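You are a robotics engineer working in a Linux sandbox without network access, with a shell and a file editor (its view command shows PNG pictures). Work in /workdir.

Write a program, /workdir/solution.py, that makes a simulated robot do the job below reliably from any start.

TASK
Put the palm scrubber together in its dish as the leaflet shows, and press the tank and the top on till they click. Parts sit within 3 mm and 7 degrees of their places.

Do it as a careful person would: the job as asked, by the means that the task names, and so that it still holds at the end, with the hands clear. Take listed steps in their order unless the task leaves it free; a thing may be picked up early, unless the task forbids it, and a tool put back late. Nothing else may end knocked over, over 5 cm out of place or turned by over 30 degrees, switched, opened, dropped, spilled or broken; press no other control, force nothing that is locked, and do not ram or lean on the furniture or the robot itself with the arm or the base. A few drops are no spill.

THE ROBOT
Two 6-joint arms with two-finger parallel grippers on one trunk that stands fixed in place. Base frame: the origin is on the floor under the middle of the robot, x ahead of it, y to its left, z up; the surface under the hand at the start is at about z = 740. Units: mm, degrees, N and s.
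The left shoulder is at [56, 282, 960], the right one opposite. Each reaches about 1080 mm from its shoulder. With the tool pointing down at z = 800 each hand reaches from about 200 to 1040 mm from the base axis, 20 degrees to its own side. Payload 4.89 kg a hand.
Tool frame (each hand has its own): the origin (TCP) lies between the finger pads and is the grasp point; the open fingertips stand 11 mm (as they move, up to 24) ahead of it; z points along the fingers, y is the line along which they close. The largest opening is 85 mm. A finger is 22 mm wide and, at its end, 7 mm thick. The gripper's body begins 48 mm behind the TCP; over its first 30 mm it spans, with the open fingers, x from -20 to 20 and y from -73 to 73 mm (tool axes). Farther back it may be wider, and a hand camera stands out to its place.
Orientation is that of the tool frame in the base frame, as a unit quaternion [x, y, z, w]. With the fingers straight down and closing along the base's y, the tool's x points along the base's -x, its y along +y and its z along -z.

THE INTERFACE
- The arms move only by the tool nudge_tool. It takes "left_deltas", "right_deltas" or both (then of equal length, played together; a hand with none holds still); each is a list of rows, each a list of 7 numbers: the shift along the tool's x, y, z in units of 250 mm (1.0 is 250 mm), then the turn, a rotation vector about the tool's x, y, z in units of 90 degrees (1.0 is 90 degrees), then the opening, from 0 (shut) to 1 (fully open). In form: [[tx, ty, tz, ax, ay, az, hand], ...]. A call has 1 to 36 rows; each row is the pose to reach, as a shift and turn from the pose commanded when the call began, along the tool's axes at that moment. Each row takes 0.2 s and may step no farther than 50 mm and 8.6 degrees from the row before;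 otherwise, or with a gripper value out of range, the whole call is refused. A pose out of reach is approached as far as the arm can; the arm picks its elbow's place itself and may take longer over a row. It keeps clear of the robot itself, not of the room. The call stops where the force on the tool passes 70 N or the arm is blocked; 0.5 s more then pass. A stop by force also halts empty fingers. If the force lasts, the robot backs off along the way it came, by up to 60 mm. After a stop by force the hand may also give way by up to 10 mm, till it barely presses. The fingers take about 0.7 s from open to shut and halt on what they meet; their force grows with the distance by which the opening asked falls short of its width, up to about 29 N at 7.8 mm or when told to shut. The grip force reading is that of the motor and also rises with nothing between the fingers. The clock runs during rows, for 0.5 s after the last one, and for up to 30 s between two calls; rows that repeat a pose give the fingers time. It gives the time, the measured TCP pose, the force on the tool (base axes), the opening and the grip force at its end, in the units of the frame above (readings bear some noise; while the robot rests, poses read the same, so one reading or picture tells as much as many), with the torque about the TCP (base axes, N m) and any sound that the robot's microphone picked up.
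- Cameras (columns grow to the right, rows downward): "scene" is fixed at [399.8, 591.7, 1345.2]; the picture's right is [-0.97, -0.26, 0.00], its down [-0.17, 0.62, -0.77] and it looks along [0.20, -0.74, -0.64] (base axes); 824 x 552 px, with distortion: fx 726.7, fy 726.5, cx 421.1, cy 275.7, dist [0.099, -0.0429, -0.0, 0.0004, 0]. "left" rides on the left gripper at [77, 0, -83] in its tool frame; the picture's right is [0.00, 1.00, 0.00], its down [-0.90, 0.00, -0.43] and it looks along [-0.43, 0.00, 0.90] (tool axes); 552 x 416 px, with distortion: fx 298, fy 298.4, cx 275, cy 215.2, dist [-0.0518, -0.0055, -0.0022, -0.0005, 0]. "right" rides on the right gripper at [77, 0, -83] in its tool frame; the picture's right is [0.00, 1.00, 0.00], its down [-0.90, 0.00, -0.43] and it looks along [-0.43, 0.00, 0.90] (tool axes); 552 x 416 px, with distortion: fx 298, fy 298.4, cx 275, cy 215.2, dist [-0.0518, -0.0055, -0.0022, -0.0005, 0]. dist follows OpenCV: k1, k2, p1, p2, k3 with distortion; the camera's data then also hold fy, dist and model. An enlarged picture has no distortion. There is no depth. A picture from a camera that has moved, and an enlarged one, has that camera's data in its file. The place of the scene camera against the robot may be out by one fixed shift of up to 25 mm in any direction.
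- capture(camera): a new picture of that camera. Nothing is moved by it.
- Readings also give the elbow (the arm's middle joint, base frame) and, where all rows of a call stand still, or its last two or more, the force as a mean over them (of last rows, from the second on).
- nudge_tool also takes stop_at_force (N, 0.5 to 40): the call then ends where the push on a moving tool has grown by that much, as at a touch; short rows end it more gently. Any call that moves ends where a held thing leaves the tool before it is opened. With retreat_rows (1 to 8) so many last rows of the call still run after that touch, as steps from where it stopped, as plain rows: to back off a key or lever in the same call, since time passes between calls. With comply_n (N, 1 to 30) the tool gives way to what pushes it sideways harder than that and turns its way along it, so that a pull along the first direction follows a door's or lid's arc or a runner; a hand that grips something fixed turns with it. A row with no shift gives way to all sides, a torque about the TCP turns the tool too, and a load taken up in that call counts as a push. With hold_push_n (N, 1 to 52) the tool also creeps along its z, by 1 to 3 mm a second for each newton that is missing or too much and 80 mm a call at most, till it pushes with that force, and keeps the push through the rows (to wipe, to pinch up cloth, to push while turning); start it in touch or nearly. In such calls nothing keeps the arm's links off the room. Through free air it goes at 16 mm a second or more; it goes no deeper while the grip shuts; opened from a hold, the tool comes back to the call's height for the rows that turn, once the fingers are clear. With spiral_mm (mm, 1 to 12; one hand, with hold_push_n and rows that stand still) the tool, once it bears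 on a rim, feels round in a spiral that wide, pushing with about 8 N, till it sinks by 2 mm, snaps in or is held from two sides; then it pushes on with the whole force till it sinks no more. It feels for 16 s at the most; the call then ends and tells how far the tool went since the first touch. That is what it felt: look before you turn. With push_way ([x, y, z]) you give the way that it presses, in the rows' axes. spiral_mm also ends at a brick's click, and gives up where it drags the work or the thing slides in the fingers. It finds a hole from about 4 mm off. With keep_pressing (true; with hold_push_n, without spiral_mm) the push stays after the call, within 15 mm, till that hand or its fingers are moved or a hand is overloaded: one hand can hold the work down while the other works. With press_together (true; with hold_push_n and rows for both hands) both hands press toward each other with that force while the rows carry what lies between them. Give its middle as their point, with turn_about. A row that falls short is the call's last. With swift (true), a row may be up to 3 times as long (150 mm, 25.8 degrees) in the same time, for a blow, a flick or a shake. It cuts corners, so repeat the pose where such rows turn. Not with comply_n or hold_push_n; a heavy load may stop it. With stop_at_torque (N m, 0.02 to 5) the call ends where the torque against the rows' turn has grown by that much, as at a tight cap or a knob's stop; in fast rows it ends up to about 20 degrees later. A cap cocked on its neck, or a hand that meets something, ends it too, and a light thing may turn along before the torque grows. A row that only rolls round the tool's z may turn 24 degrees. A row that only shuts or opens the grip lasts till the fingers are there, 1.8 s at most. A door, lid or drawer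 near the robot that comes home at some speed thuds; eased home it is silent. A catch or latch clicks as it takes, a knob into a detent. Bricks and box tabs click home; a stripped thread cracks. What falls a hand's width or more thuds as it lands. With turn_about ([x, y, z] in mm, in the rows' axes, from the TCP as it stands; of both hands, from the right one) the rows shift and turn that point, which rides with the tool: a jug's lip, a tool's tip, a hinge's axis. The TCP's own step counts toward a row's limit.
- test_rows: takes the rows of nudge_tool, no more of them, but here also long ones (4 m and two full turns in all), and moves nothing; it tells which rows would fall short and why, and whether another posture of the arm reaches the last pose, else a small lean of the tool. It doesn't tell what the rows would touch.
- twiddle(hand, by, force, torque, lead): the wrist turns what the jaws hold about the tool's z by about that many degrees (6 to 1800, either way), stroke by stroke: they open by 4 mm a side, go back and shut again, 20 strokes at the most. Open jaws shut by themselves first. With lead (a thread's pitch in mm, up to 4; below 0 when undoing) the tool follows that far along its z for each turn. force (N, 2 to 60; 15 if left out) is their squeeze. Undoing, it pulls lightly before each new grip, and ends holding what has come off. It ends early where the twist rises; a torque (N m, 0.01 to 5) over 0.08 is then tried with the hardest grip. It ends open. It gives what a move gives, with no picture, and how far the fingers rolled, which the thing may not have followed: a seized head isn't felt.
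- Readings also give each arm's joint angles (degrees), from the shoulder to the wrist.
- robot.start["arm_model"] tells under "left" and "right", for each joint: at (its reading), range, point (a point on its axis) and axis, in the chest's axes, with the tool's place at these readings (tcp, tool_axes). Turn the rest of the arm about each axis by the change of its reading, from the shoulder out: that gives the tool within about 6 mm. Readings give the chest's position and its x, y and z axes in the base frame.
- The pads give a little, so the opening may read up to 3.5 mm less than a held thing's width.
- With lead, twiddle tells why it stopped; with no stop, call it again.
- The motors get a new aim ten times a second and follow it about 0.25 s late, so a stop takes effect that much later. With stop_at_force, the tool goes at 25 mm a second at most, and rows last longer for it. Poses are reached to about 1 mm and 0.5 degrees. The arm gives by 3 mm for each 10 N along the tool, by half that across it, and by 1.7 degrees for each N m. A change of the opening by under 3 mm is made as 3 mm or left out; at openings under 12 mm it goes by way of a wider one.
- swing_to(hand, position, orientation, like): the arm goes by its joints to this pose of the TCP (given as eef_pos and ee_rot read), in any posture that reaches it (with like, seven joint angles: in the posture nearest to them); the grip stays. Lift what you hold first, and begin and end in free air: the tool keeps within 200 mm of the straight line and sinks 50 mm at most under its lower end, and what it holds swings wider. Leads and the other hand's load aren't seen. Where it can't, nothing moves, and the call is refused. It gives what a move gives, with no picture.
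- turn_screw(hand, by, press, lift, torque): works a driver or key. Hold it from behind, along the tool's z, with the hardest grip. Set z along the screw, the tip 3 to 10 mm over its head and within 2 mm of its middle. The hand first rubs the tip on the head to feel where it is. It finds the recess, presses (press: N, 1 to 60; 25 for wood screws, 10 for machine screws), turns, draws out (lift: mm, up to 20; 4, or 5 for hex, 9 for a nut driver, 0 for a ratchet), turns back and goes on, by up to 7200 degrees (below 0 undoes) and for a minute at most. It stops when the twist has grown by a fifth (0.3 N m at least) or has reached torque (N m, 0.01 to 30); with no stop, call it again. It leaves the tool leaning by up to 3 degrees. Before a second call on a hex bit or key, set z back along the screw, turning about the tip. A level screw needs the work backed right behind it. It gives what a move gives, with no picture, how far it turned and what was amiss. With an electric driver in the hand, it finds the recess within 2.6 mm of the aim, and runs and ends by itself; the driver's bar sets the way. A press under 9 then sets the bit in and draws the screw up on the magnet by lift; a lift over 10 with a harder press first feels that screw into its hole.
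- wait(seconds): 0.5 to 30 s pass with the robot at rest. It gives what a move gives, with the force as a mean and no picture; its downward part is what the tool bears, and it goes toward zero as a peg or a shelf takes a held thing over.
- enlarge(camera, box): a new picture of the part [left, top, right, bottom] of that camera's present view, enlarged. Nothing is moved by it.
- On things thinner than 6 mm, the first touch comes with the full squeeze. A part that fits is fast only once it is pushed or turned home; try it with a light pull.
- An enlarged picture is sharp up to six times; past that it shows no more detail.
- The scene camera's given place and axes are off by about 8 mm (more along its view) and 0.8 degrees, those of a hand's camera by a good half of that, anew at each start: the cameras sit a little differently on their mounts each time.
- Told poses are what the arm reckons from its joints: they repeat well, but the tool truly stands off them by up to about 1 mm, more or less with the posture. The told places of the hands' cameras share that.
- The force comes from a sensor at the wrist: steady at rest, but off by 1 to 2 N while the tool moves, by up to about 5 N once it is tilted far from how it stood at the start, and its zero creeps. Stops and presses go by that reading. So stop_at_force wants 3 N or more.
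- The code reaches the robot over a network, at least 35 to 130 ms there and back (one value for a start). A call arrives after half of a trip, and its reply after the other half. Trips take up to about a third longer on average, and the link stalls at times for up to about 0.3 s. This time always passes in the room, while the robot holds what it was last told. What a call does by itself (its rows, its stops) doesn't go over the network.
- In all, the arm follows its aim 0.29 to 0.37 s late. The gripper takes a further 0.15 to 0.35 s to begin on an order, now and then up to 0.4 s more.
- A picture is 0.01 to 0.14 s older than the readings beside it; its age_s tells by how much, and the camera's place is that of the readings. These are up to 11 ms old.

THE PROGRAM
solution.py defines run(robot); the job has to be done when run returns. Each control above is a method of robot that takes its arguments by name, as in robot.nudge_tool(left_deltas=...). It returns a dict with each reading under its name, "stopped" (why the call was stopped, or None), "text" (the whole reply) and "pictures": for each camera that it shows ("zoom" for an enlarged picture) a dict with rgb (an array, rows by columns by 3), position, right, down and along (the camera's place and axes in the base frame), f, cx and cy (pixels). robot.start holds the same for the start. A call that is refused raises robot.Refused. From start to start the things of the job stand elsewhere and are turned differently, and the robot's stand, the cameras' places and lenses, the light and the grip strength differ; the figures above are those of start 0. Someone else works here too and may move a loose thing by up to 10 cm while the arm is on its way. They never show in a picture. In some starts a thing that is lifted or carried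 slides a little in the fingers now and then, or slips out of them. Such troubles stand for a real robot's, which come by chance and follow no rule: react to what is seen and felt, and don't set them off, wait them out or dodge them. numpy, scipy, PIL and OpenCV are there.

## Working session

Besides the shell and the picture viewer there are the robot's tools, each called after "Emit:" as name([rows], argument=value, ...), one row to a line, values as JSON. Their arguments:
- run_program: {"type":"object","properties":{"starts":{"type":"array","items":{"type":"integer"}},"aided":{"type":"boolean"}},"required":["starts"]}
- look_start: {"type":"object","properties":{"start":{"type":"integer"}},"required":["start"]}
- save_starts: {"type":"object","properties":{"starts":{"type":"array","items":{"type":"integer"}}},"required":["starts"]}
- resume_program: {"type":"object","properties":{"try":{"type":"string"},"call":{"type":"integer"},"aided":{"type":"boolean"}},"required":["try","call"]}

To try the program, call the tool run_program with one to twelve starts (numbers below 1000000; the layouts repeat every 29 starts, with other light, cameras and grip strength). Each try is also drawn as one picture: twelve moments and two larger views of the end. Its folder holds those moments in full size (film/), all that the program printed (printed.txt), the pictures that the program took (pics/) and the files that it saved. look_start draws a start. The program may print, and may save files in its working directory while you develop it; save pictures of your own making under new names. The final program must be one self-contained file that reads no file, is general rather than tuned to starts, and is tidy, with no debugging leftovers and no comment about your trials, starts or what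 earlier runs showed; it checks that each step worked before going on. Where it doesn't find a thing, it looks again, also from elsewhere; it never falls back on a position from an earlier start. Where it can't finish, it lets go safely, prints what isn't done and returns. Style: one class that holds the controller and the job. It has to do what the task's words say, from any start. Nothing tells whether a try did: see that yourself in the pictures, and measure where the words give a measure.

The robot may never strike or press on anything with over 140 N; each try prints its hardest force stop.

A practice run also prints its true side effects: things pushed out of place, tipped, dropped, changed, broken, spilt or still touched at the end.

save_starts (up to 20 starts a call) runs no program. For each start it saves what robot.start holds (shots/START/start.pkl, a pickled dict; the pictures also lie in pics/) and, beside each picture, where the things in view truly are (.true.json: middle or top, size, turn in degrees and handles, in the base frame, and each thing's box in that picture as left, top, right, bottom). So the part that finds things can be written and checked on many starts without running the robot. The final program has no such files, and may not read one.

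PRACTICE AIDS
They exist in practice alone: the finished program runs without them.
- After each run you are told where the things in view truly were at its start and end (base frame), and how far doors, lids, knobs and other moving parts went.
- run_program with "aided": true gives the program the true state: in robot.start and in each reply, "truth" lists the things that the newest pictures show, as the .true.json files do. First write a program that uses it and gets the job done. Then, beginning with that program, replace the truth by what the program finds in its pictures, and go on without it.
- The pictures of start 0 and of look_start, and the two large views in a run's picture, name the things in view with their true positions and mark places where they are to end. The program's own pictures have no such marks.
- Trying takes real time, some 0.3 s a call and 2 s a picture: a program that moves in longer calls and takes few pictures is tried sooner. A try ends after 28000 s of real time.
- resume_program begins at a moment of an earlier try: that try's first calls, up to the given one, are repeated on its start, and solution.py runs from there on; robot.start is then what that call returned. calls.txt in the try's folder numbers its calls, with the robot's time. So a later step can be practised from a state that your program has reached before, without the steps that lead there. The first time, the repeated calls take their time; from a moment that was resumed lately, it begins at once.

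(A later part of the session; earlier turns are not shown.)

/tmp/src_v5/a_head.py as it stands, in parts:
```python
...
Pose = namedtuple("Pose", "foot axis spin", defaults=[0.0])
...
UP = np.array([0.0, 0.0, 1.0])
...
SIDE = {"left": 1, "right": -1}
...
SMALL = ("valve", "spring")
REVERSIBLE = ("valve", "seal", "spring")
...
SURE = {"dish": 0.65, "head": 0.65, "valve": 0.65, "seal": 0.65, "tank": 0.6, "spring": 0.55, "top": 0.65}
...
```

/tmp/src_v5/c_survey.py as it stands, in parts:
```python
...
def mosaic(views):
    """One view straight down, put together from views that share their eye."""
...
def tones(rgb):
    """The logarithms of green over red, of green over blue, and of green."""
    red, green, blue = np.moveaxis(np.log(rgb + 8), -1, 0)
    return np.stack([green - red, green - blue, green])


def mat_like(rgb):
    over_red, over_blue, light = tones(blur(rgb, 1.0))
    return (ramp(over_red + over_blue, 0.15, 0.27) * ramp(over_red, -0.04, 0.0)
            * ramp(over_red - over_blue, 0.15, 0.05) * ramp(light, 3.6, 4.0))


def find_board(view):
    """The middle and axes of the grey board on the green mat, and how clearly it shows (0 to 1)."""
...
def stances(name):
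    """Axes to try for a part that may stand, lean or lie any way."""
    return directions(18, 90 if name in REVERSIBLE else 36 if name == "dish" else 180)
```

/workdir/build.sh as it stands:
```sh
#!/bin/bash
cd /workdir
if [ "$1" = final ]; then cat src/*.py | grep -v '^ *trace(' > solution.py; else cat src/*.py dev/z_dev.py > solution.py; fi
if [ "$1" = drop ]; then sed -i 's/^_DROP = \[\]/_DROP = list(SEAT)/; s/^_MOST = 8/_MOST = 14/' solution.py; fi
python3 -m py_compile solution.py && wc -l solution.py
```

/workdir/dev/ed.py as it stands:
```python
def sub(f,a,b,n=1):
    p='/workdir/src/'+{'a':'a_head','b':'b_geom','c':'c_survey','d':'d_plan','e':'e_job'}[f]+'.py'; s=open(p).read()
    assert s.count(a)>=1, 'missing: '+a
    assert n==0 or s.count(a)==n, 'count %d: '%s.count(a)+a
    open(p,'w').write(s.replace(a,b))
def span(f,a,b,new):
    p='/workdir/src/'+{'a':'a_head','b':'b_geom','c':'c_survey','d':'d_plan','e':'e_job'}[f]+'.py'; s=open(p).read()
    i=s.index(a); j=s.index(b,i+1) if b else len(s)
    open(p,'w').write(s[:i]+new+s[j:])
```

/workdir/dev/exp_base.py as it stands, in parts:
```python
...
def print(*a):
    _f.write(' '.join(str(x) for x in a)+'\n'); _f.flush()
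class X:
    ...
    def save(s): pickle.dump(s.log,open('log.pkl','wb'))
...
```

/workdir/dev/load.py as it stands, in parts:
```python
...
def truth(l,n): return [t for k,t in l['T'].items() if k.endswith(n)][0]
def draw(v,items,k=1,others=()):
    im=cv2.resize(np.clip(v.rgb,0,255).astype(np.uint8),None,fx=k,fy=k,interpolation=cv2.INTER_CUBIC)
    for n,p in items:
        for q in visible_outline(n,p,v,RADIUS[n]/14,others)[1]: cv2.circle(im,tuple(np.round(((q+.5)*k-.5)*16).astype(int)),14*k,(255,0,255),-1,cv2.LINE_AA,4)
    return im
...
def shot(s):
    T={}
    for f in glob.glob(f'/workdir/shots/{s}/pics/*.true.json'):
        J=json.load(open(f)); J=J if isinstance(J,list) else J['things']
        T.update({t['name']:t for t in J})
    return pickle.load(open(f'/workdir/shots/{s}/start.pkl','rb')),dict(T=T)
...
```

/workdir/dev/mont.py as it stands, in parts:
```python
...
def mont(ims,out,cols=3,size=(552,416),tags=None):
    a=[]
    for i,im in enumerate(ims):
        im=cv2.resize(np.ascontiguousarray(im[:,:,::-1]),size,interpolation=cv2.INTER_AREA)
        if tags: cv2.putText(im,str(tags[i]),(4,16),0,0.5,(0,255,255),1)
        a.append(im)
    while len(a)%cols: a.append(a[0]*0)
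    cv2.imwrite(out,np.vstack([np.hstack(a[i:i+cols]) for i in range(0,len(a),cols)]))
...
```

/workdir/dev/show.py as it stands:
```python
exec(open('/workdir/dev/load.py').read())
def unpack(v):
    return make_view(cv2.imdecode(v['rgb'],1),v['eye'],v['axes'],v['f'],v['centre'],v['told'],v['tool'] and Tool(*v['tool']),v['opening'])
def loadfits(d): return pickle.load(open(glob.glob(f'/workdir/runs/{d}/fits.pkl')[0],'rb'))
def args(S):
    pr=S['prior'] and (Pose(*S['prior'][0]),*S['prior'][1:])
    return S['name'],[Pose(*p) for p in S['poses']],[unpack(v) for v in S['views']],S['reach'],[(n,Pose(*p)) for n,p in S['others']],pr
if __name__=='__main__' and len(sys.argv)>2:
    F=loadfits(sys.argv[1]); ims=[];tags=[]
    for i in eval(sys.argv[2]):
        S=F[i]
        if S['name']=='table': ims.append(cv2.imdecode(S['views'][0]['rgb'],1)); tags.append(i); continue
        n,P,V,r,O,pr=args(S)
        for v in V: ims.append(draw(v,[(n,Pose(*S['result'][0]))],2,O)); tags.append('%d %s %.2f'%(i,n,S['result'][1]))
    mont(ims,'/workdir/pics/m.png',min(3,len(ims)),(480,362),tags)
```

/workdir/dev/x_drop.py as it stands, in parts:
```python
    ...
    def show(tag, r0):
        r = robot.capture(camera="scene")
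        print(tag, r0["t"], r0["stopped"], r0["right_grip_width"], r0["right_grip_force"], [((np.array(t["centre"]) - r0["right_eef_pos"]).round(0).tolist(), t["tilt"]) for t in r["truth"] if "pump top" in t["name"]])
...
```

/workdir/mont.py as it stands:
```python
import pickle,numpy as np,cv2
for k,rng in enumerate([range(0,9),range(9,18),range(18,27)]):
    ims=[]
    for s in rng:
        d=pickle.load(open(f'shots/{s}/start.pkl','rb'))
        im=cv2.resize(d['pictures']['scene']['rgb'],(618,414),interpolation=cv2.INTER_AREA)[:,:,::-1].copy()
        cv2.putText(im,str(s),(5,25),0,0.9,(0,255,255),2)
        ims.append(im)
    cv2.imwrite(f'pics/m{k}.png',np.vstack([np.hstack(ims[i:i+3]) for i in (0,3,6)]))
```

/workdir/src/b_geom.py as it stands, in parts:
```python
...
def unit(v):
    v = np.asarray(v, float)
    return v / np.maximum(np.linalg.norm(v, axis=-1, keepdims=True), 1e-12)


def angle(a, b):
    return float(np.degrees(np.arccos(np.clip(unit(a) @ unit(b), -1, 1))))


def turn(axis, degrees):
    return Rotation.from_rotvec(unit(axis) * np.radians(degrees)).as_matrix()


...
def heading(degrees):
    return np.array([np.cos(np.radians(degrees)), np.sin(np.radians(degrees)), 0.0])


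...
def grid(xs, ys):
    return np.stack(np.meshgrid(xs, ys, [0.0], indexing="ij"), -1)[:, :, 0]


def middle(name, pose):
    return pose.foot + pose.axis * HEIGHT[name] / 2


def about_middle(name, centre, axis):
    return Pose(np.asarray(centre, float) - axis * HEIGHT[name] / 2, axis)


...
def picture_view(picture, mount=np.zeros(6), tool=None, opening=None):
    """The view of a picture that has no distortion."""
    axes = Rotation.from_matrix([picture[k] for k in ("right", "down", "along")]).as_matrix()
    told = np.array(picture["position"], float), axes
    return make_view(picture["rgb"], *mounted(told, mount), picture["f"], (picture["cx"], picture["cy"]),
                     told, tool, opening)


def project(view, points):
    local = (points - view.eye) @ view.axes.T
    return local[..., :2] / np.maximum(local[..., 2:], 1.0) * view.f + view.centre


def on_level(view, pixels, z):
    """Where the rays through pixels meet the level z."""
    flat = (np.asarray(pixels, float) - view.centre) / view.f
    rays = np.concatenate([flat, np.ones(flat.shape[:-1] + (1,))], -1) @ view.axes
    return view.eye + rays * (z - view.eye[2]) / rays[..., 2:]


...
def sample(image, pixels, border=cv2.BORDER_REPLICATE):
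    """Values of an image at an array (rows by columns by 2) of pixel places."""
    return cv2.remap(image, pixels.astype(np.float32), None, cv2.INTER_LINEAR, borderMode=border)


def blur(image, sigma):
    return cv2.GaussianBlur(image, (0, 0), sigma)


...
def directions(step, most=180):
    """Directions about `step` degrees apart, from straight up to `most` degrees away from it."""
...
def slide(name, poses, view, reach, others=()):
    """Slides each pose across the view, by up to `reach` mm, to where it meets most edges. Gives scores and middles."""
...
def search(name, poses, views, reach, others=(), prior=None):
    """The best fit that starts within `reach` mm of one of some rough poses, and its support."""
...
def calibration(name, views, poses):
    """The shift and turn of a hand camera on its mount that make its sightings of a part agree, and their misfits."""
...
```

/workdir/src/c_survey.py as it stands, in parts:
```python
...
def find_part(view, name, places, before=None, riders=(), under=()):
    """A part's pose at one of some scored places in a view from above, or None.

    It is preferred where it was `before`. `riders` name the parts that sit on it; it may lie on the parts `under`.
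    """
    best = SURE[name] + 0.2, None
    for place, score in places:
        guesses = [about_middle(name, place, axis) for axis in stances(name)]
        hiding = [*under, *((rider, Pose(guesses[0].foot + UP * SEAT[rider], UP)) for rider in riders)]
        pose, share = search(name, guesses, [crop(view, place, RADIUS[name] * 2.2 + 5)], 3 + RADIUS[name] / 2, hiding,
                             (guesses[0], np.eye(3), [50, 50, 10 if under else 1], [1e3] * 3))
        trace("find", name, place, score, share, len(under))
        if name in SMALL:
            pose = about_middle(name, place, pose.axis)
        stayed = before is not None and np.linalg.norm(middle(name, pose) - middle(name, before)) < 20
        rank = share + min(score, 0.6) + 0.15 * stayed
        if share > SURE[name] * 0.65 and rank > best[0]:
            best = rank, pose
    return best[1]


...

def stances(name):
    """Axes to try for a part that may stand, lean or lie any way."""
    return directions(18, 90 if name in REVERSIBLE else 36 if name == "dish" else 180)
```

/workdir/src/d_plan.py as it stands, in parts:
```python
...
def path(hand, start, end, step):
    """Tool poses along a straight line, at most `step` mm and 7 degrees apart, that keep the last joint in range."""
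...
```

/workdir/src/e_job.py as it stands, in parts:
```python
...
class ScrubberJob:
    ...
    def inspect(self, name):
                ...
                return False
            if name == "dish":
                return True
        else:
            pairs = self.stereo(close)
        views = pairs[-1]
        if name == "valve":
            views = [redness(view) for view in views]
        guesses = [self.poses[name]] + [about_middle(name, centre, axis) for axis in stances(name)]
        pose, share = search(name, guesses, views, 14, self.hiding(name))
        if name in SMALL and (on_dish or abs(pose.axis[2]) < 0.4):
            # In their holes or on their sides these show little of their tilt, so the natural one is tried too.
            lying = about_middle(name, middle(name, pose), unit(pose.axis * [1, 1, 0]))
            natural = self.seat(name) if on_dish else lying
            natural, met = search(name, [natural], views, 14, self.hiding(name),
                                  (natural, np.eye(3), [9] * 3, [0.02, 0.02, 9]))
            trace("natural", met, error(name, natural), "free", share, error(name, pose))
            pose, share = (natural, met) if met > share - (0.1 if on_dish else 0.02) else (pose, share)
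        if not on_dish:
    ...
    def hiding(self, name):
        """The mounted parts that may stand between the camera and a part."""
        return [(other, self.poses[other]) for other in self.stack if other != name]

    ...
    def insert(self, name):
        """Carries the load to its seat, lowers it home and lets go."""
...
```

View /workdir/runs/043_start210/film.png

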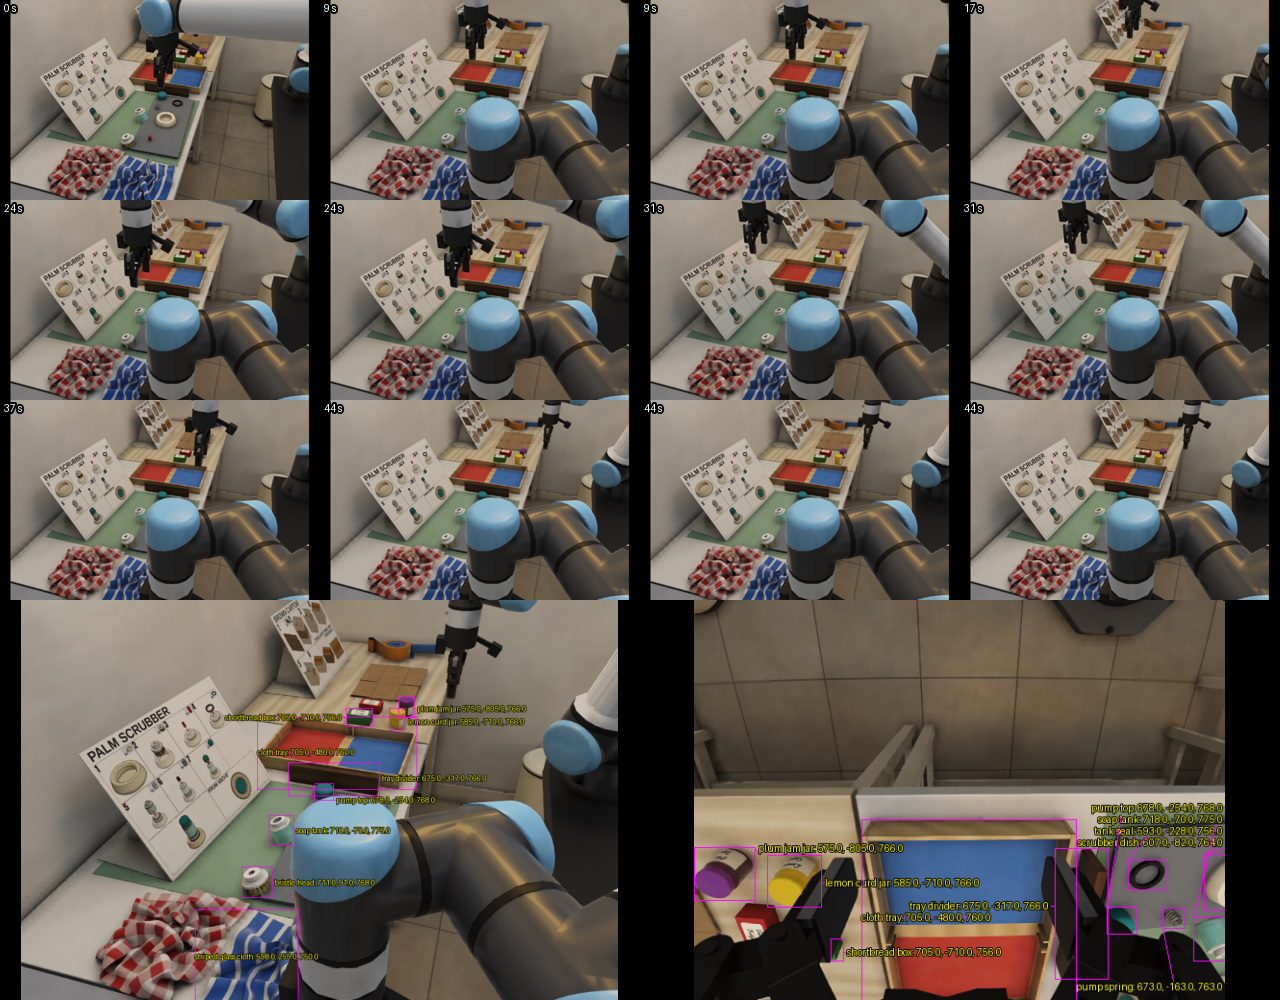

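```bash
cd /workdir && ls runs/043_start210/pics | tr '\n' ' ' | cut -c1-900; echo; ls runs/043_start214/pics | grep png | tr '\n' ' ' | cut -c1-1500; cat runs/043_start210/pics/*zoom.json 2>/dev/null | head -c 700; cat dev/mont.py
```

```text
000_left.json 000_left.png 000_right.json 000_right.png 000_scene.json 000_scene.png 005_zoom.json 005_zoom.png 006_zoom.json 006_zoom.png 007_zoom.json 007_zoom.png 008_zoom.json 008_zoom.png 009_zoom.json 009_zoom.png 010_zoom.json 010_zoom.png 013_zoom.json 013_zoom.png 014_zoom.json 014_zoom.png 015_zoom.json 015_zoom.png 016_zoom.json 016_zoom.png 017_zoom.json 017_zoom.png 018_zoom.json 018_zoom.png 021_zoom.json 021_zoom.png 022_zoom.json 022_zoom.png 023_zoom.json 023_zoom.png 024_zoom.json 024_zoom.png 025_zoom.json 025_zoom.png 026_zoom.json 026_zoom.png 029_zoom.json 029_zoom.png 030_zoom.json 030_zoom.png 031_zoom.json 031_zoom.png 032_zoom.json 032_zoom.png 033_zoom.json 033_zoom.png 034_zoom.json 034_zoom.png 037_zoom.json 037_zoom.png 038_zoom.json 038_zoom.png 039_zoom.json 039_zoom.png 040_zoom.json 040_zoom.png 041_zoom.json 041_zoom.png 042_zoom.json 042_zoom.png 

000_left.png 000_right.png 000_scene.png 005_zoom.png 006_zoom.png 007_zoom.png 008_zoom.png 009_zoom.png 010_zoom.png 013_zoom.png 014_zoom.png 015_zoom.png 016_zoom.png 017_zoom.png 018_zoom.png 021_zoom.png 023_zoom.png 026_zoom.png 028_zoom.png 031_zoom.png 033_zoom.png 036_zoom.png 038_zoom.png 040_zoom.png 041_zoom.png 042_zoom.png 043_zoom.png 044_zoom.png 045_zoom.png 048_zoom.png 050_zoom.png 060_zoom.png 062_zoom.png 065_zoom.png 067_zoom.png 071_zoom.png 073_zoom.png 082_zoom.png 084_zoom.png 087_zoom.png 088_zoom.png 089_zoom.png 090_zoom.png 091_zoom.png 092_zoom.png 095_zoom.png 097_zoom.png 099_zoom.png 100_zoom.png 101_zoom.png 102_zoom.png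 103_zoom.png 104_zoom.png 107_zoom.png 109_zoom.png 111_zoom.png 112_zoom.png 113_zoom.png 114_zoom.png 115_zoom.png 116_zoom.png 119_zoom.png 121_zoom.png 123_zoom.png 124_zoom.png 125_zoom.png 126_zoom.png 127_zoom.png 128_zoom.png 131_zoom.png 133_zoom.png 136_zoom.png 138_zoom.png 141_zoom.png 142_zoom.png 143_zoom.png 144_zoom.png 145_zoom.png 146_zoom.png 149_zoom.png 151_zoom.png 153_zoom.png 154_zoom.png 155_zoom.png 156_zoom.png 157_zoom.png 158_zoom.png 161_zoom.png 163_zoom.png 165_zoom.png 166_zoom.png 167_zoom.png 168_zoom.png 169_zoom.png 170_zoom.png 173_zoom.png 175_zoom.png 177_zoom.png 178_zoom.png 179_zoom.png 180_zoom.png 181_zoom.png 182_zoom.png 185_zoom.png 187_zoom.png 189_zoom.png 191_zoom.png 194_zoom.png 196_zoom.png 199_zoom.png 200_zoom.png 201_zoom.png 202_zoom.png 203_zoom.png 204_zoom.png 207
{"position": [537.6, -1.8, 1200.1], "right": [0.0012, 1.0, 0.0021], "down": [0.9035, -0.002, 0.4286], "along": [0.4286, 0.0014, -0.9035], "f": 881.8, "cx": 272.7, "cy": 251.4, "age_s": 0.088}{"position": [537.6, -1.8, 1200.1], "right": [0.0012, 1.0, 0.002], "down": [0.9035, -0.0019, 0.4285], "along": [0.4285, 0.0014, -0.9035], "f": 824.0, "cx": 779.0, "cy": 249.1, "age_s": 0.074}{"position": [537.6, -1.8, 1200.1], "right": [0.0012, 1.0, 0.002], "down": [0.9035, -0.0019, 0.4285], "along": [0.4285, 0.0013, -0.9035], "f": 818.4, "cx": -231.4, "cy": 248.9, "age_s": 0.07}{"position": [537.6, -1.8, 1200.0], "right": [0.0012, 1.0, 0.0019], "down": [0.9035, -0.0019, 0.4286], "along": [0.4286, 0.0013import sys,pickle,cv2,numpy as np
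def mont(ims,out,cols=3,size=(552,416),tags=None):
    a=[]
    for i,im in enumerate(ims):
        im=cv2.resize(np.ascontiguousarray(im[:,:,::-1]),size,interpolation=cv2.INTER_AREA)
        if tags: cv2.putText(im,str(tags[i]),(4,16),0,0.5,(0,255,255),1)
        a.append(im)
    while len(a)%cols: a.append(a[0]*0)
    cv2.imwrite(out,np.vstack([np.hstack(a[i:i+cols]) for i in range(0,len(a),cols)]))
if __name__=='__main__':
    L=pickle.load(open(sys.argv[1]+'/log.pkl','rb'))
    idx=eval(sys.argv[2]) if len(sys.argv)>2 else range(len(L))
    mont([L[i]['pic']['rgb'] for i in idx],'pics/m.png',tags=[f"{i} {L[i]['tag']}" for i in idx],cols=int(sys.argv[3]) if len(sys.argv)>3 else 3,size=(441,332))
```

```bash
cd /workdir && cat >> dev/load.py <<'E'
def runpic(r,i,cal=np.zeros(6)):
    p=json.load(open('/workdir/runs/%s/pics/%03d_zoom.json'%(r,i))); p['rgb']=cv2.imread('/workdir/runs/%s/pics/%03d_zoom.png'%(r,i))[...,::-1]
    return picture_view(p,cal)
E
cat > dev/t20.py <<'E'
import sys; A=sys.argv[1:]; sys.argv=['x']
__name__='x'; exec(open('/workdir/dev/show.py').read())
v=mosaic([runpic('043_start210',i) for i in range(5,11)])
print(find_board(v)); g=mat_like(v.rgb)
for p in ([607,0,753],[780,-80,741],[780,-200,741],[760,80,741],[600,-288,741],[600,125,741]):
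    c=sample(blur(v.rgb,3),project(v,np.array([[p]],float))); print(p,c[0,0],tones(c).ravel())
mont([np.clip(v.rgb,0,255).astype(np.uint8),np.dstack([g*255]*3).astype(np.uint8)],'/workdir/pics/m.png',2,(680,420))
E
python3 dev/t20.py
```

```text
(array([610.5, -85. , 753. ]), array([[ 1.  , -0.04,  0.  ],
       [ 0.04,  1.  ,  0.  ],
       [ 0.  ,  0.  ,  1.  ]]), 0.2270166426897049)
[607, 0, 753] [ 97.89 114.3  127.11] [ 0.14 -0.1   4.81]
[780, -80, 741] [116.74 156.88 133.74] [0.28 0.15 5.11]
[780, -200, 741] [121.47 161.2  140.03] [0.27 0.13 5.13]
[760, 80, 741] [109.22 147.41 128.45] [0.28 0.13 5.05]
[600, -288, 741] [79.41 99.27 91.2 ] [0.2  0.08 4.68]
[600, 125, 741] [119.   156.43 136.66] [0.26 0.13 5.1 ]
```

View /workdir/pics/m.png

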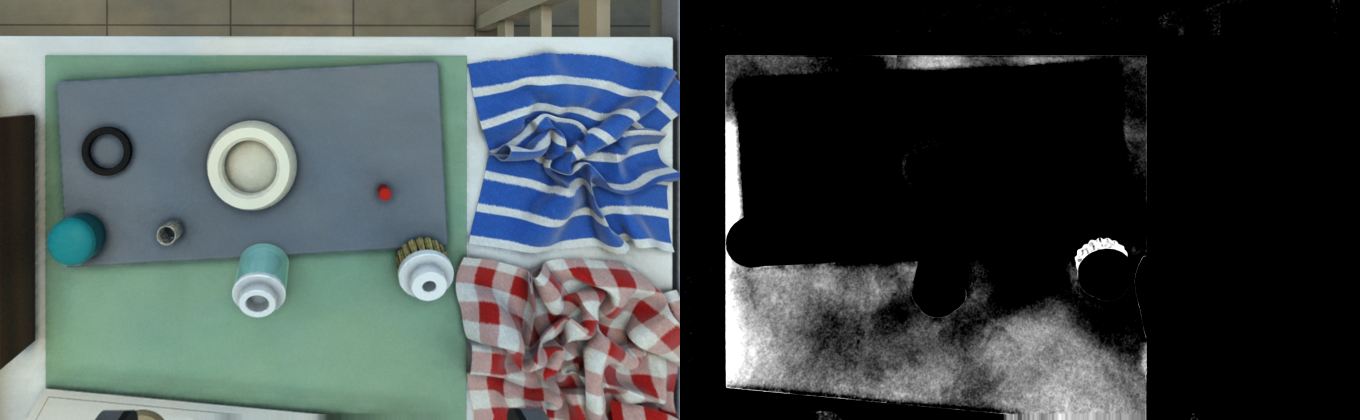

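```bash
cd /workdir && sed -n '62,82p' runs/043_start214/calls.txt | tr '\n' ';'; cat > dev/pp.py <<'E'
import sys,cv2; sys.path.insert(0,'/workdir/dev')
from mont import mont
I=eval('['+sys.argv[2]+']'); mont([cv2.imread('/workdir/runs/%s/pics/%03d_zoom.png'%(sys.argv[1],i))[...,::-1] for i in I],'/workdir/pics/m.png',4,(340,256),I)
E
python3 dev/pp.py 043_start214 71,73,82,84,87,95,97,107,109,119,131,136
```

```text
62 100.6 s enlarge;63 102.7 s nudge_tool;64 104.8 s nudge_tool;65 106.3 s nudge_tool;66 108.4 s nudge_tool;67 109.8 s nudge_tool;68 111.5 s nudge_tool;69 111.6 s enlarge;70 113.4 s nudge_tool;71 113.4 s enlarge;72 117.5 s nudge_tool;73 117.5 s enlarge;74 117.6 s enlarge;75 117.7 s enlarge;76 117.8 s enlarge;77 117.8 s enlarge;78 117.9 s enlarge;79 134.7 s nudge_tool;80 134.7 s enlarge;81 136.2 s nudge_tool;82 136.3 s enlarge;
```

View /workdir/pics/m.png

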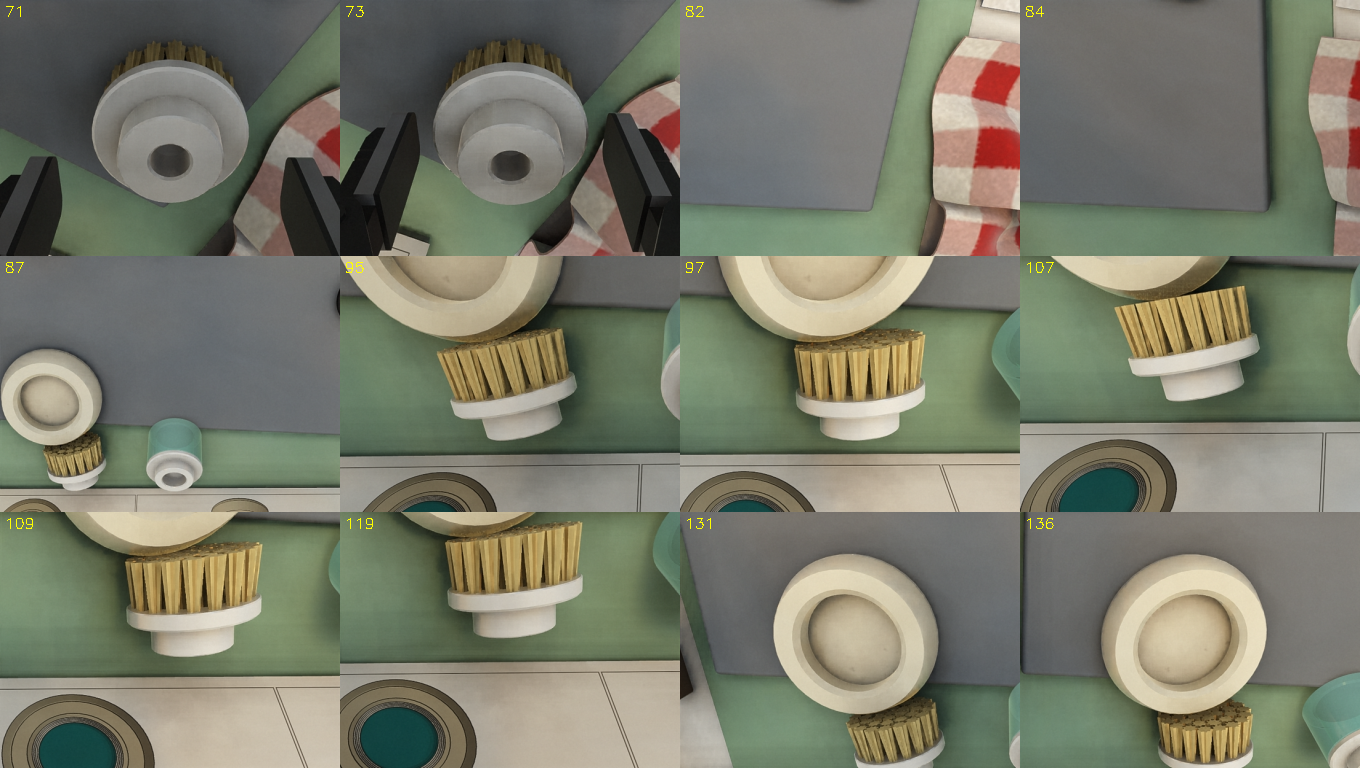

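```bash
cd /workdir && cat > dev/t21.py <<'E'
import sys; A=sys.argv[1:]; sys.argv=['x']
__name__='x'; exec(open('/workdir/dev/show.py').read())
import os
r='043_start214'
if not os.path.exists('/tmp/m214.npy'):
    V=[runpic(r,i) for i in (21,23,26,28,31,33,36,38)]
    P=[search('dish',[about_middle('dish',[666,-144,764],a) for a in directions(12,36)],[v],28)[0] for v in V]
    m,e=calibration('dish',V,P); print(m,e); np.save('/tmp/m214.npy',m)
m=np.load('/tmp/m214.npy'); ims=[];tags=[]
for pair in ((95,97),(107,109),(119,121)):
    V=[runpic(r,i,m) for i in pair]; O=[('dish',Pose(np.array([653,-144,753.]),UP))]
    c=np.mean([on_level(v,np.array(v.rgb.shape[1::-1])/2,761) for v in V],0)
    p,s=search('head',[about_middle('head',c,a) for a in stances('head')],V,14,O); print(c,middle('head',p),angle(p.axis,UP),s)
    for v in V: ims.append(draw(v,[('head',p)],2,O)); tags.append('%.2f'%s)
mont(ims[:3],'/workdir/pics/m.png',3,(480,362),tags)
E
python3 dev/t21.py
```

```text
[-0.35 -5.93 -5.27  0.   -0.01 -0.01] [0.38 0.21 2.13 0.47 0.74 0.33 1.97 1.02]
[ 717.38 -126.57  761.  ] [ 715.52 -124.75  765.81] 41.501835848397754 0.3602283186277311
[ 735.21 -129.36  761.  ] [ 726.2  -123.41  763.67] 122.73585592955955 0.5077773515962917
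[ 743.32 -120.91  761.  ] [ 750.98 -116.15  765.44] 70.47896112755518 0.34665644878135415
```

View /workdir/pics/m.png

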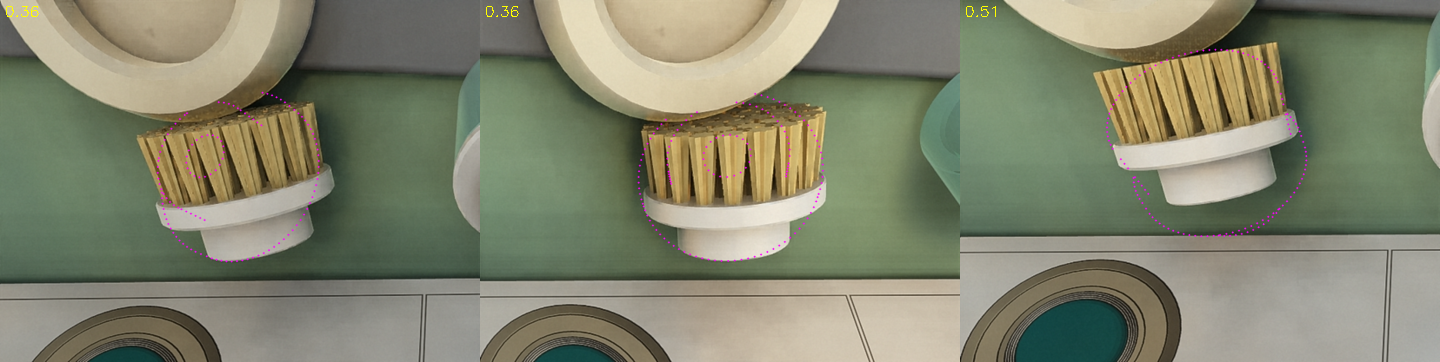

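```bash
cd /workdir && cat > dev/t22.py <<'E'
import sys; A=sys.argv[1:]; sys.argv=['x']
__name__='x'; exec(open('/workdir/dev/show.py').read())
r='043_start214'
m=np.load('/tmp/m214.npy'); ims=[];tags=[]
for pair in ((95,97),(107,109)):
    V=[runpic(r,i,m) for i in pair]; O=[('dish',Pose(np.array([653,-144,753.]),UP))]
    p,s=search('head',[about_middle('head',[715,-124,768],unit(heading(a)+UP*.05)) for a in (7,0,14)],V,5,O); print(middle('head',p),p.axis,s)
    c=np.mean([on_level(v,np.array(v.rgb.shape[1::-1])/2,761) for v in V],0)
    G=[about_middle('head',c,a) for a in stances('head')]
    t=time.time(); sc=sum(slide('head',G,v,14,O)[0] for v in V); print('t',time.time()-t,len(G))
    print('true',sum(slide('head',[p],v,14,O)[0] for v in V), [(round(sc[i],3),round(angle(G[i].axis,p.axis))) for i in np.argsort(-sc)[:14]])
    print([(k,round(sc[i],3),round(angle(G[i].axis,p.axis))) for k,i in enumerate(np.argsort(-sc)) if angle(G[i].axis,p.axis)<20])
    for v in V: ims.append(draw(v,[('head',p)],2,O)); tags.append('%.2f'%s)
mont(ims[:3],'/workdir/pics/m.png',3,(480,362),tags)
E
python3 dev/t22.py | sed 's/np.float64//g'
```

```text
[ 715.85 -124.13  768.39] [0.99 0.15 0.06] 0.7389399460347246
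t 0.6439080238342285 128
true [0.09] [((0.052), 120), ((0.051), 103), ((0.05), 99), ((0.05), 113), ((0.049), 104), ((0.049), 95), ((0.049), 126), ((0.049), 99), ((0.049), 109), ((0.047), 139), ((0.047), 146), ((0.046), 99), ((0.046), 114), ((0.046), 102)]
[(28, (0.043), 9), (76, (0.037), 10), (94, (0.034), 18), (122, (0.023), 17)]
[ 715.9  -124.27  768.51] [0.99 0.16 0.05] 0.7462743538437544
t 0.6536366939544678 128
true [0.09] [((0.038), 23), ((0.035), 40), ((0.035), 86), ((0.034), 58), ((0.034), 41), ((0.032), 87), ((0.032), 85), ((0.031), 81), ((0.031), 80), ((0.031), 121), ((0.031), 60), ((0.031), 87), ((0.03), 81), ((0.03), 49)]
[(23, (0.028), 17), (45, (0.024), 9), (59, (0.023), 18), (87, (0.018), 9)]
```

View /workdir/pics/m.png

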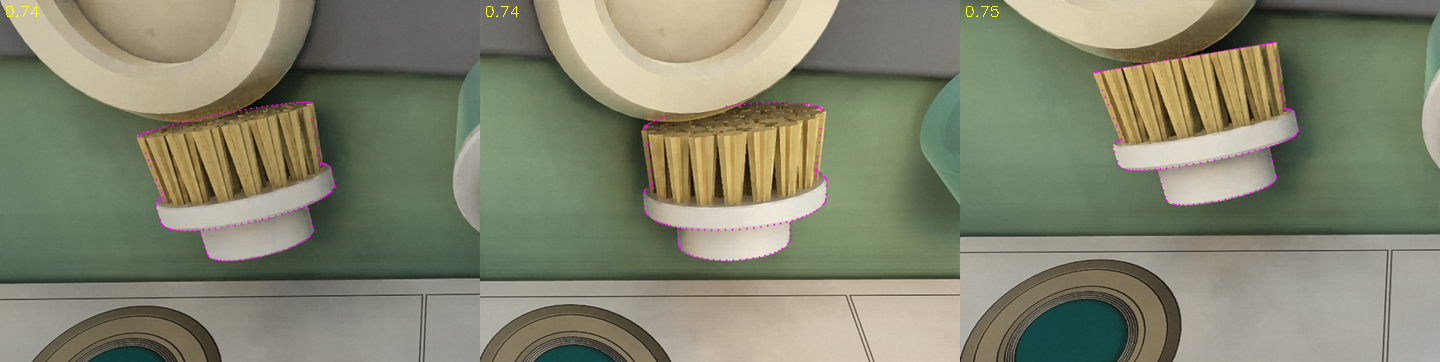

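```bash
cd /workdir && python3 - <<'E'
exec(open('dev/ed.py').read())
span('c','def stances(name):',None,'''def stances(name, step=18):
    """Axes to try for a part that may stand, lean or lie any way."""
    if name == "dish":
        return directions(step, 36)
    return directions(step, 90 if name in REVERSIBLE else 180) + [heading(a) for a in range(3, 360, 6)]
''')
sub('c','''        if name in SMALL:
            pose = about''','''        if name in SMALL or share < SURE[name] * 0.8:
            pose = about''')
sub('e','''        guesses = [self.poses[name]] + [about_middle(name, centre, axis) for axis in stances(name)]
        pose, share = search(name, guesses, views, 14, self.hiding(name))
''','''        for step in (18, 8):
            guesses = [self.poses[name]] + [about_middle(name, centre, axis) for axis in stances(name, step)]
            pose, share = search(name, guesses, views, 14, self.hiding(name))
            if not 0.2 < share < SURE[name]:
                break
''')
E
./build.sh; python3 dev/t21.py; ls shots | sort -n | tr '\n' ' '
```

```text
1544 solution.py
[ 717.38 -126.57  761.  ] [ 715.85 -124.13  768.39] 86.69886137485027 0.7390824172279511
[ 735.21 -129.36  761.  ] [ 726.2  -123.41  763.67] 122.73585592955955 0.5077773515962917
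[ 743.32 -120.91  761.  ] [ 750.98 -116.15  765.44] 70.47896112755518 0.34665644878135415
0 1 2 3 4 5 6 7 8 9 10 11 12 13 14 15 16 17 18 19 20 21 22 23 24 25 26 27 28 
```

Emit:
save_starts(starts=[1000,1001,1002,1003,1004,1005,1006,1007,1008,1009,1010,1011,1012,1013,1014,1015,1016,1017,1018,1019])

```text
shots/1000: start.pkl, pics/000_scene.true.json, pics/000_right.true.json, pics/000_left.true.json
shots/1001: start.pkl, pics/000_scene.true.json, pics/000_right.true.json, pics/000_left.true.json
shots/1002: start.pkl, pics/000_scene.true.json, pics/000_right.true.json, pics/000_left.true.json
shots/1003: start.pkl, pics/000_scene.true.json, pics/000_right.true.json, pics/000_left.true.json
shots/1004: start.pkl, pics/000_scene.true.json, pics/000_right.true.json, pics/000_left.true.json
shots/1005: start.pkl, pics/000_scene.true.json, pics/000_right.true.json, pics/000_left.true.json
shots/1006: start.pkl, pics/000_scene.true.json, pics/000_right.true.json, pics/000_left.true.json
shots/1007: start.pkl, pics/000_scene.true.json, pics/000_right.true.json, pics/000_left.true.json
shots/1008: start.pkl, pics/000_scene.true.json, pics/000_right.true.json, pics/000_left.true.json
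shots/1009: start.pkl, pics/000_scene.true.json, pics/000_right.true.json, pics/000_left.true.json
shots/1010: start.pkl, pics/000_scene.true.json, pics/000_right.true.json, pics/000_left.true.json
shots/1011: start.pkl, pics/000_scene.true.json, pics/000_right.true.json, pics/000_left.true.json
shots/1012: start.pkl, pics/000_scene.true.json, pics/000_right.true.json, pics/000_left.true.json
shots/1013: start.pkl, pics/000_scene.true.json, pics/000_right.true.json, pics/000_left.true.json
shots/1014: start.pkl, pics/000_scene.true.json, pics/000_right.true.json, pics/000_left.true.json
shots/1015: start.pkl, pics/000_scene.true.json, pics/000_right.true.json, pics/000_left.true.json
shots/1016: start.pkl, pics/000_scene.true.json, pics/000_right.true.json, pics/000_left.true.json
shots/1017: start.pkl, pics/000_scene.true.json, pics/000_right.true.json, pics/000_left.true.json
shots/1018: start.pkl, pics/000_scene.true.json, pics/000_right.true.json, pics/000_left.true.json
shots/1019: start.pkl, pics/000_scene.true.json, pics/000_right.true.json, pics/000_left.true.json
```

Emit:
save_starts(starts=[1020,1021,1022,1023,1024,1025,1026,1027,1028,1029,1030,1031,1032,1033,1034,1035,1036,1037,1038,1039])

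```text
shots/1020: start.pkl, pics/000_scene.true.json, pics/000_right.true.json, pics/000_left.true.json
shots/1021: start.pkl, pics/000_scene.true.json, pics/000_right.true.json, pics/000_left.true.json
shots/1022: start.pkl, pics/000_scene.true.json, pics/000_right.true.json, pics/000_left.true.json
shots/1023: start.pkl, pics/000_scene.true.json, pics/000_right.true.json, pics/000_left.true.json
shots/1024: start.pkl, pics/000_scene.true.json, pics/000_right.true.json, pics/000_left.true.json
shots/1025: start.pkl, pics/000_scene.true.json, pics/000_right.true.json, pics/000_left.true.json
shots/1026: start.pkl, pics/000_scene.true.json, pics/000_right.true.json, pics/000_left.true.json
shots/1027: start.pkl, pics/000_scene.true.json, pics/000_right.true.json, pics/000_left.true.json
shots/1028: start.pkl, pics/000_scene.true.json, pics/000_right.true.json, pics/000_left.true.json
shots/1029: start.pkl, pics/000_scene.true.json, pics/000_right.true.json, pics/000_left.true.json
shots/1030: start.pkl, pics/000_scene.true.json, pics/000_right.true.json, pics/000_left.true.json
shots/1031: start.pkl, pics/000_scene.true.json, pics/000_right.true.json, pics/000_left.true.json
shots/1032: start.pkl, pics/000_scene.true.json, pics/000_right.true.json, pics/000_left.true.json
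shots/1033: start.pkl, pics/000_scene.true.json, pics/000_right.true.json, pics/000_left.true.json
shots/1034: start.pkl, pics/000_scene.true.json, pics/000_right.true.json, pics/000_left.true.json
shots/1035: start.pkl, pics/000_scene.true.json, pics/000_right.true.json, pics/000_left.true.json
shots/1036: start.pkl, pics/000_scene.true.json, pics/000_right.true.json, pics/000_left.true.json
shots/1037: start.pkl, pics/000_scene.true.json, pics/000_right.true.json, pics/000_left.true.json
shots/1038: start.pkl, pics/000_scene.true.json, pics/000_right.true.json, pics/000_left.true.json
shots/1039: start.pkl, pics/000_scene.true.json, pics/000_right.true.json, pics/000_left.true.json
```

Emit:
save_starts(starts=[1040,1041,1042,1043,1044,1045,1046,1047,1048,1049,1050,1051,1052,1053,1054,1055,1056,1057,1058,1059])

```text
shots/1040: start.pkl, pics/000_scene.true.json, pics/000_right.true.json, pics/000_left.true.json
shots/1041: start.pkl, pics/000_scene.true.json, pics/000_right.true.json, pics/000_left.true.json
shots/1042: start.pkl, pics/000_scene.true.json, pics/000_right.true.json, pics/000_left.true.json
shots/1043: start.pkl, pics/000_scene.true.json, pics/000_right.true.json, pics/000_left.true.json
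shots/1044: start.pkl, pics/000_scene.true.json, pics/000_right.true.json, pics/000_left.true.json
shots/1045: start.pkl, pics/000_scene.true.json, pics/000_right.true.json, pics/000_left.true.json
shots/1046: start.pkl, pics/000_scene.true.json, pics/000_right.true.json, pics/000_left.true.json
shots/1047: start.pkl, pics/000_scene.true.json, pics/000_right.true.json, pics/000_left.true.json
shots/1048: start.pkl, pics/000_scene.true.json, pics/000_right.true.json, pics/000_left.true.json
shots/1049: start.pkl, pics/000_scene.true.json, pics/000_right.true.json, pics/000_left.true.json
shots/1050: start.pkl, pics/000_scene.true.json, pics/000_right.true.json, pics/000_left.true.json
shots/1051: start.pkl, pics/000_scene.true.json, pics/000_right.true.json, pics/000_left.true.json
shots/1052: start.pkl, pics/000_scene.true.json, pics/000_right.true.json, pics/000_left.true.json
shots/1053: start.pkl, pics/000_scene.true.json, pics/000_right.true.json, pics/000_left.true.json
shots/1054: start.pkl, pics/000_scene.true.json, pics/000_right.true.json, pics/000_left.true.json
shots/1055: start.pkl, pics/000_scene.true.json, pics/000_right.true.json, pics/000_left.true.json
shots/1056: start.pkl, pics/000_scene.true.json, pics/000_right.true.json, pics/000_left.true.json
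shots/1057: start.pkl, pics/000_scene.true.json, pics/000_right.true.json, pics/000_left.true.json
shots/1058: start.pkl, pics/000_scene.true.json, pics/000_right.true.json, pics/000_left.true.json
shots/1059: start.pkl, pics/000_scene.true.json, pics/000_right.true.json, pics/000_left.true.json
```

Emit:
save_starts(starts=[1060,1061,1062,1063,1064,1065,1066,1067,1068,1069,1070,1071,1072,1073,1074,1075,1076,1077,1078,1079])

```text
shots/1060: start.pkl, pics/000_scene.true.json, pics/000_right.true.json, pics/000_left.true.json
shots/1061: start.pkl, pics/000_scene.true.json, pics/000_right.true.json, pics/000_left.true.json
shots/1062: start.pkl, pics/000_scene.true.json, pics/000_right.true.json, pics/000_left.true.json
shots/1063: start.pkl, pics/000_scene.true.json, pics/000_right.true.json, pics/000_left.true.json
shots/1064: start.pkl, pics/000_scene.true.json, pics/000_right.true.json, pics/000_left.true.json
shots/1065: start.pkl, pics/000_scene.true.json, pics/000_right.true.json, pics/000_left.true.json
shots/1066: start.pkl, pics/000_scene.true.json, pics/000_right.true.json, pics/000_left.true.json
shots/1067: start.pkl, pics/000_scene.true.json, pics/000_right.true.json, pics/000_left.true.json
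shots/1068: start.pkl, pics/000_scene.true.json, pics/000_right.true.json, pics/000_left.true.json
shots/1069: start.pkl, pics/000_scene.true.json, pics/000_right.true.json, pics/000_left.true.json
shots/1070: start.pkl, pics/000_scene.true.json, pics/000_right.true.json, pics/000_left.true.json
shots/1071: start.pkl, pics/000_scene.true.json, pics/000_right.true.json, pics/000_left.true.json
shots/1072: start.pkl, pics/000_scene.true.json, pics/000_right.true.json, pics/000_left.true.json
shots/1073: start.pkl, pics/000_scene.true.json, pics/000_right.true.json, pics/000_left.true.json
shots/1074: start.pkl, pics/000_scene.true.json, pics/000_right.true.json, pics/000_left.true.json
shots/1075: start.pkl, pics/000_scene.true.json, pics/000_right.true.json, pics/000_left.true.json
shots/1076: start.pkl, pics/000_scene.true.json, pics/000_right.true.json, pics/000_left.true.json
shots/1077: start.pkl, pics/000_scene.true.json, pics/000_right.true.json, pics/000_left.true.json
shots/1078: start.pkl, pics/000_scene.true.json, pics/000_right.true.json, pics/000_left.true.json
shots/1079: start.pkl, pics/000_scene.true.json, pics/000_right.true.json, pics/000_left.true.json
```

Emit:
save_starts(starts=[1080,1081,1082,1083,1084,1085,1086,1087,1088,1089,1090,1091,1092,1093,1094,1095,1096,1097,1098,1099])

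```text
shots/1080: start.pkl, pics/000_scene.true.json, pics/000_right.true.json, pics/000_left.true.json
shots/1081: start.pkl, pics/000_scene.true.json, pics/000_right.true.json, pics/000_left.true.json
shots/1082: start.pkl, pics/000_scene.true.json, pics/000_right.true.json, pics/000_left.true.json
shots/1083: start.pkl, pics/000_scene.true.json, pics/000_right.true.json, pics/000_left.true.json
shots/1084: start.pkl, pics/000_scene.true.json, pics/000_right.true.json, pics/000_left.true.json
shots/1085: start.pkl, pics/000_scene.true.json, pics/000_right.true.json, pics/000_left.true.json
shots/1086: start.pkl, pics/000_scene.true.json, pics/000_right.true.json, pics/000_left.true.json
shots/1087: start.pkl, pics/000_scene.true.json, pics/000_right.true.json, pics/000_left.true.json
shots/1088: start.pkl, pics/000_scene.true.json, pics/000_right.true.json, pics/000_left.true.json
shots/1089: start.pkl, pics/000_scene.true.json, pics/000_right.true.json, pics/000_left.true.json
shots/1090: start.pkl, pics/000_scene.true.json, pics/000_right.true.json, pics/000_left.true.json
shots/1091: start.pkl, pics/000_scene.true.json, pics/000_right.true.json, pics/000_left.true.json
shots/1092: start.pkl, pics/000_scene.true.json, pics/000_right.true.json, pics/000_left.true.json
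shots/1093: start.pkl, pics/000_scene.true.json, pics/000_right.true.json, pics/000_left.true.json
shots/1094: start.pkl, pics/000_scene.true.json, pics/000_right.true.json, pics/000_left.true.json
shots/1095: start.pkl, pics/000_scene.true.json, pics/000_right.true.json, pics/000_left.true.json
shots/1096: start.pkl, pics/000_scene.true.json, pics/000_right.true.json, pics/000_left.true.json
shots/1097: start.pkl, pics/000_scene.true.json, pics/000_right.true.json, pics/000_left.true.json
shots/1098: start.pkl, pics/000_scene.true.json, pics/000_right.true.json, pics/000_left.true.json
shots/1099: start.pkl, pics/000_scene.true.json, pics/000_right.true.json, pics/000_left.true.json
```

```bash
cd /workdir && python3 - <<'E'
exec(open('dev/ed.py').read())
sub('e','for step in (18, 8):','for step, reach in ((18, 14), (8, 22)):')
sub('e','''search(name, guesses, views, 14, self.hiding(name))
            if not''','''search(name, guesses, views, reach, self.hiding(name))
            if not''')
E
cat > dev/t23.py <<'E'
import sys; A=sys.argv[1:]; sys.argv=['x']
__name__='x'; exec(open('/workdir/dev/show.py').read())
R=[]
for s in [*range(29),*range(1000,1100)]:
    st,l=shot(s)
    try: b=truth(l,'board')
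    except: continue
    for h in SIDE:
        v=picture_view(st['pictures'][h]); P=np.array([*b['centre'][:2],753.])+grid(np.arange(-75,76,6.),np.arange(-170,171,6.))@turn(UP,b['yaw']+90).T
        px=project(v,P); ok=(px[...,0]>20)&(px[...,0]<530)&(px[...,1]>5)&(px[...,1]<400)
        c=sample(v.rgb,px); ok&=c[...,1]>45
        if ok.sum()<400: continue
        t=np.median(tones(c)[:,ok],1); g=v.rgb[...,1]
        noise=np.median(np.abs(sample(g-blur(g,1.5),np.round(px))[ok]))*1.5
        e=np.abs(blur(g,1)-blur(g,2)); m=e>np.percentile(e,98); sharp=np.abs(g-blur(g,1))[m].mean()/e[m].mean()
        R.append([s,SIDE[h],(b['centre'][1]>0)==(h=='left'),t[0]-t[1],t[0]+t[1],t[2],noise,sharp,np.mean(v.rgb.max(2)>252)*100])
R=np.array(R); np.save('/tmp/R.npy',R); print(len(R))
for k,n in enumerate(['cool','green','light','noise','sharp','sat']):
    o=np.argsort(R[:,k+3]); W=[i for i in o if R[i,2]]
    print(n,np.percentile(R[:,k+3],[0,5,25,50,75,95,100]),'low',['%d:%.2f'%(R[i,0],R[i,k+3]) for i in W[:4]],'high',['%d:%.2f'%(R[i,0],R[i,k+3]) for i in W[-4:]])
E
python3 dev/t23.py
```

```text
246
cool [-0.48 -0.22 -0.17 -0.14 -0.11 -0.06  0.09] low ['1038:-0.29', '1029:-0.24', '1052:-0.23', '1092:-0.23'] high ['1097:-0.06', '23:-0.06', '1049:-0.04', '1022:-0.02']
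green [-0.04 -0.01  0.02  0.03  0.05  0.07  0.1 ] low ['1017:-0.03', '1038:-0.02', '1065:-0.02', '1076:-0.02'] high ['1024:0.08', '1028:0.08', '1047:0.08', '1020:0.09']
light [4.5  4.6  4.68 4.74 4.82 4.91 5.28] low ['1014:4.52', '13:4.53', '1070:4.54', '1018:4.55'] high ['18:4.93', '1020:4.94', '1061:4.97', '1021:5.05']
noise [0.7  0.89 1.06 1.51 2.11 2.69 3.04] low ['1056:0.70', '1015:0.77', '1016:0.84', '1077:0.84'] high ['8:2.84', '1040:2.85', '1075:2.88', '1069:2.92']
sharp [0.57 0.59 0.65 0.69 0.73 0.79 0.84] low ['1012:0.57', '1033:0.58', '1088:0.58', '1:0.58'] high ['1055:0.80', '1099:0.80', '1015:0.80', '1041:0.81']
sat [ 0.    0.    0.    0.    0.    0.47 34.88] low ['0:0.00', '1:0.00', '3:0.00', '5:0.00'] high ['1035:0.61', '1059:0.62', '1038:6.63', '1021:14.39']
```

```bash
cd /workdir && cat > dev/t24.py <<'E'
import sys; A=sys.argv[1:]; sys.argv=['x']
__name__='x'; exec(open('/workdir/dev/show.py').read())
ims=[];tags=[]
for d in ['runs/043_start210','shots/1038','shots/1021','shots/1022','shots/1014','shots/7']:
    for h in SIDE: ims.append(cv2.imread('/workdir/%s/pics/000_%s.png'%(d,h))[...,::-1]); tags.append(d[-4:]+h)
mont(ims,'/workdir/pics/m.png',4,(340,256),tags)
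E
python3 dev/t24.py
```

```text
(no output)
```

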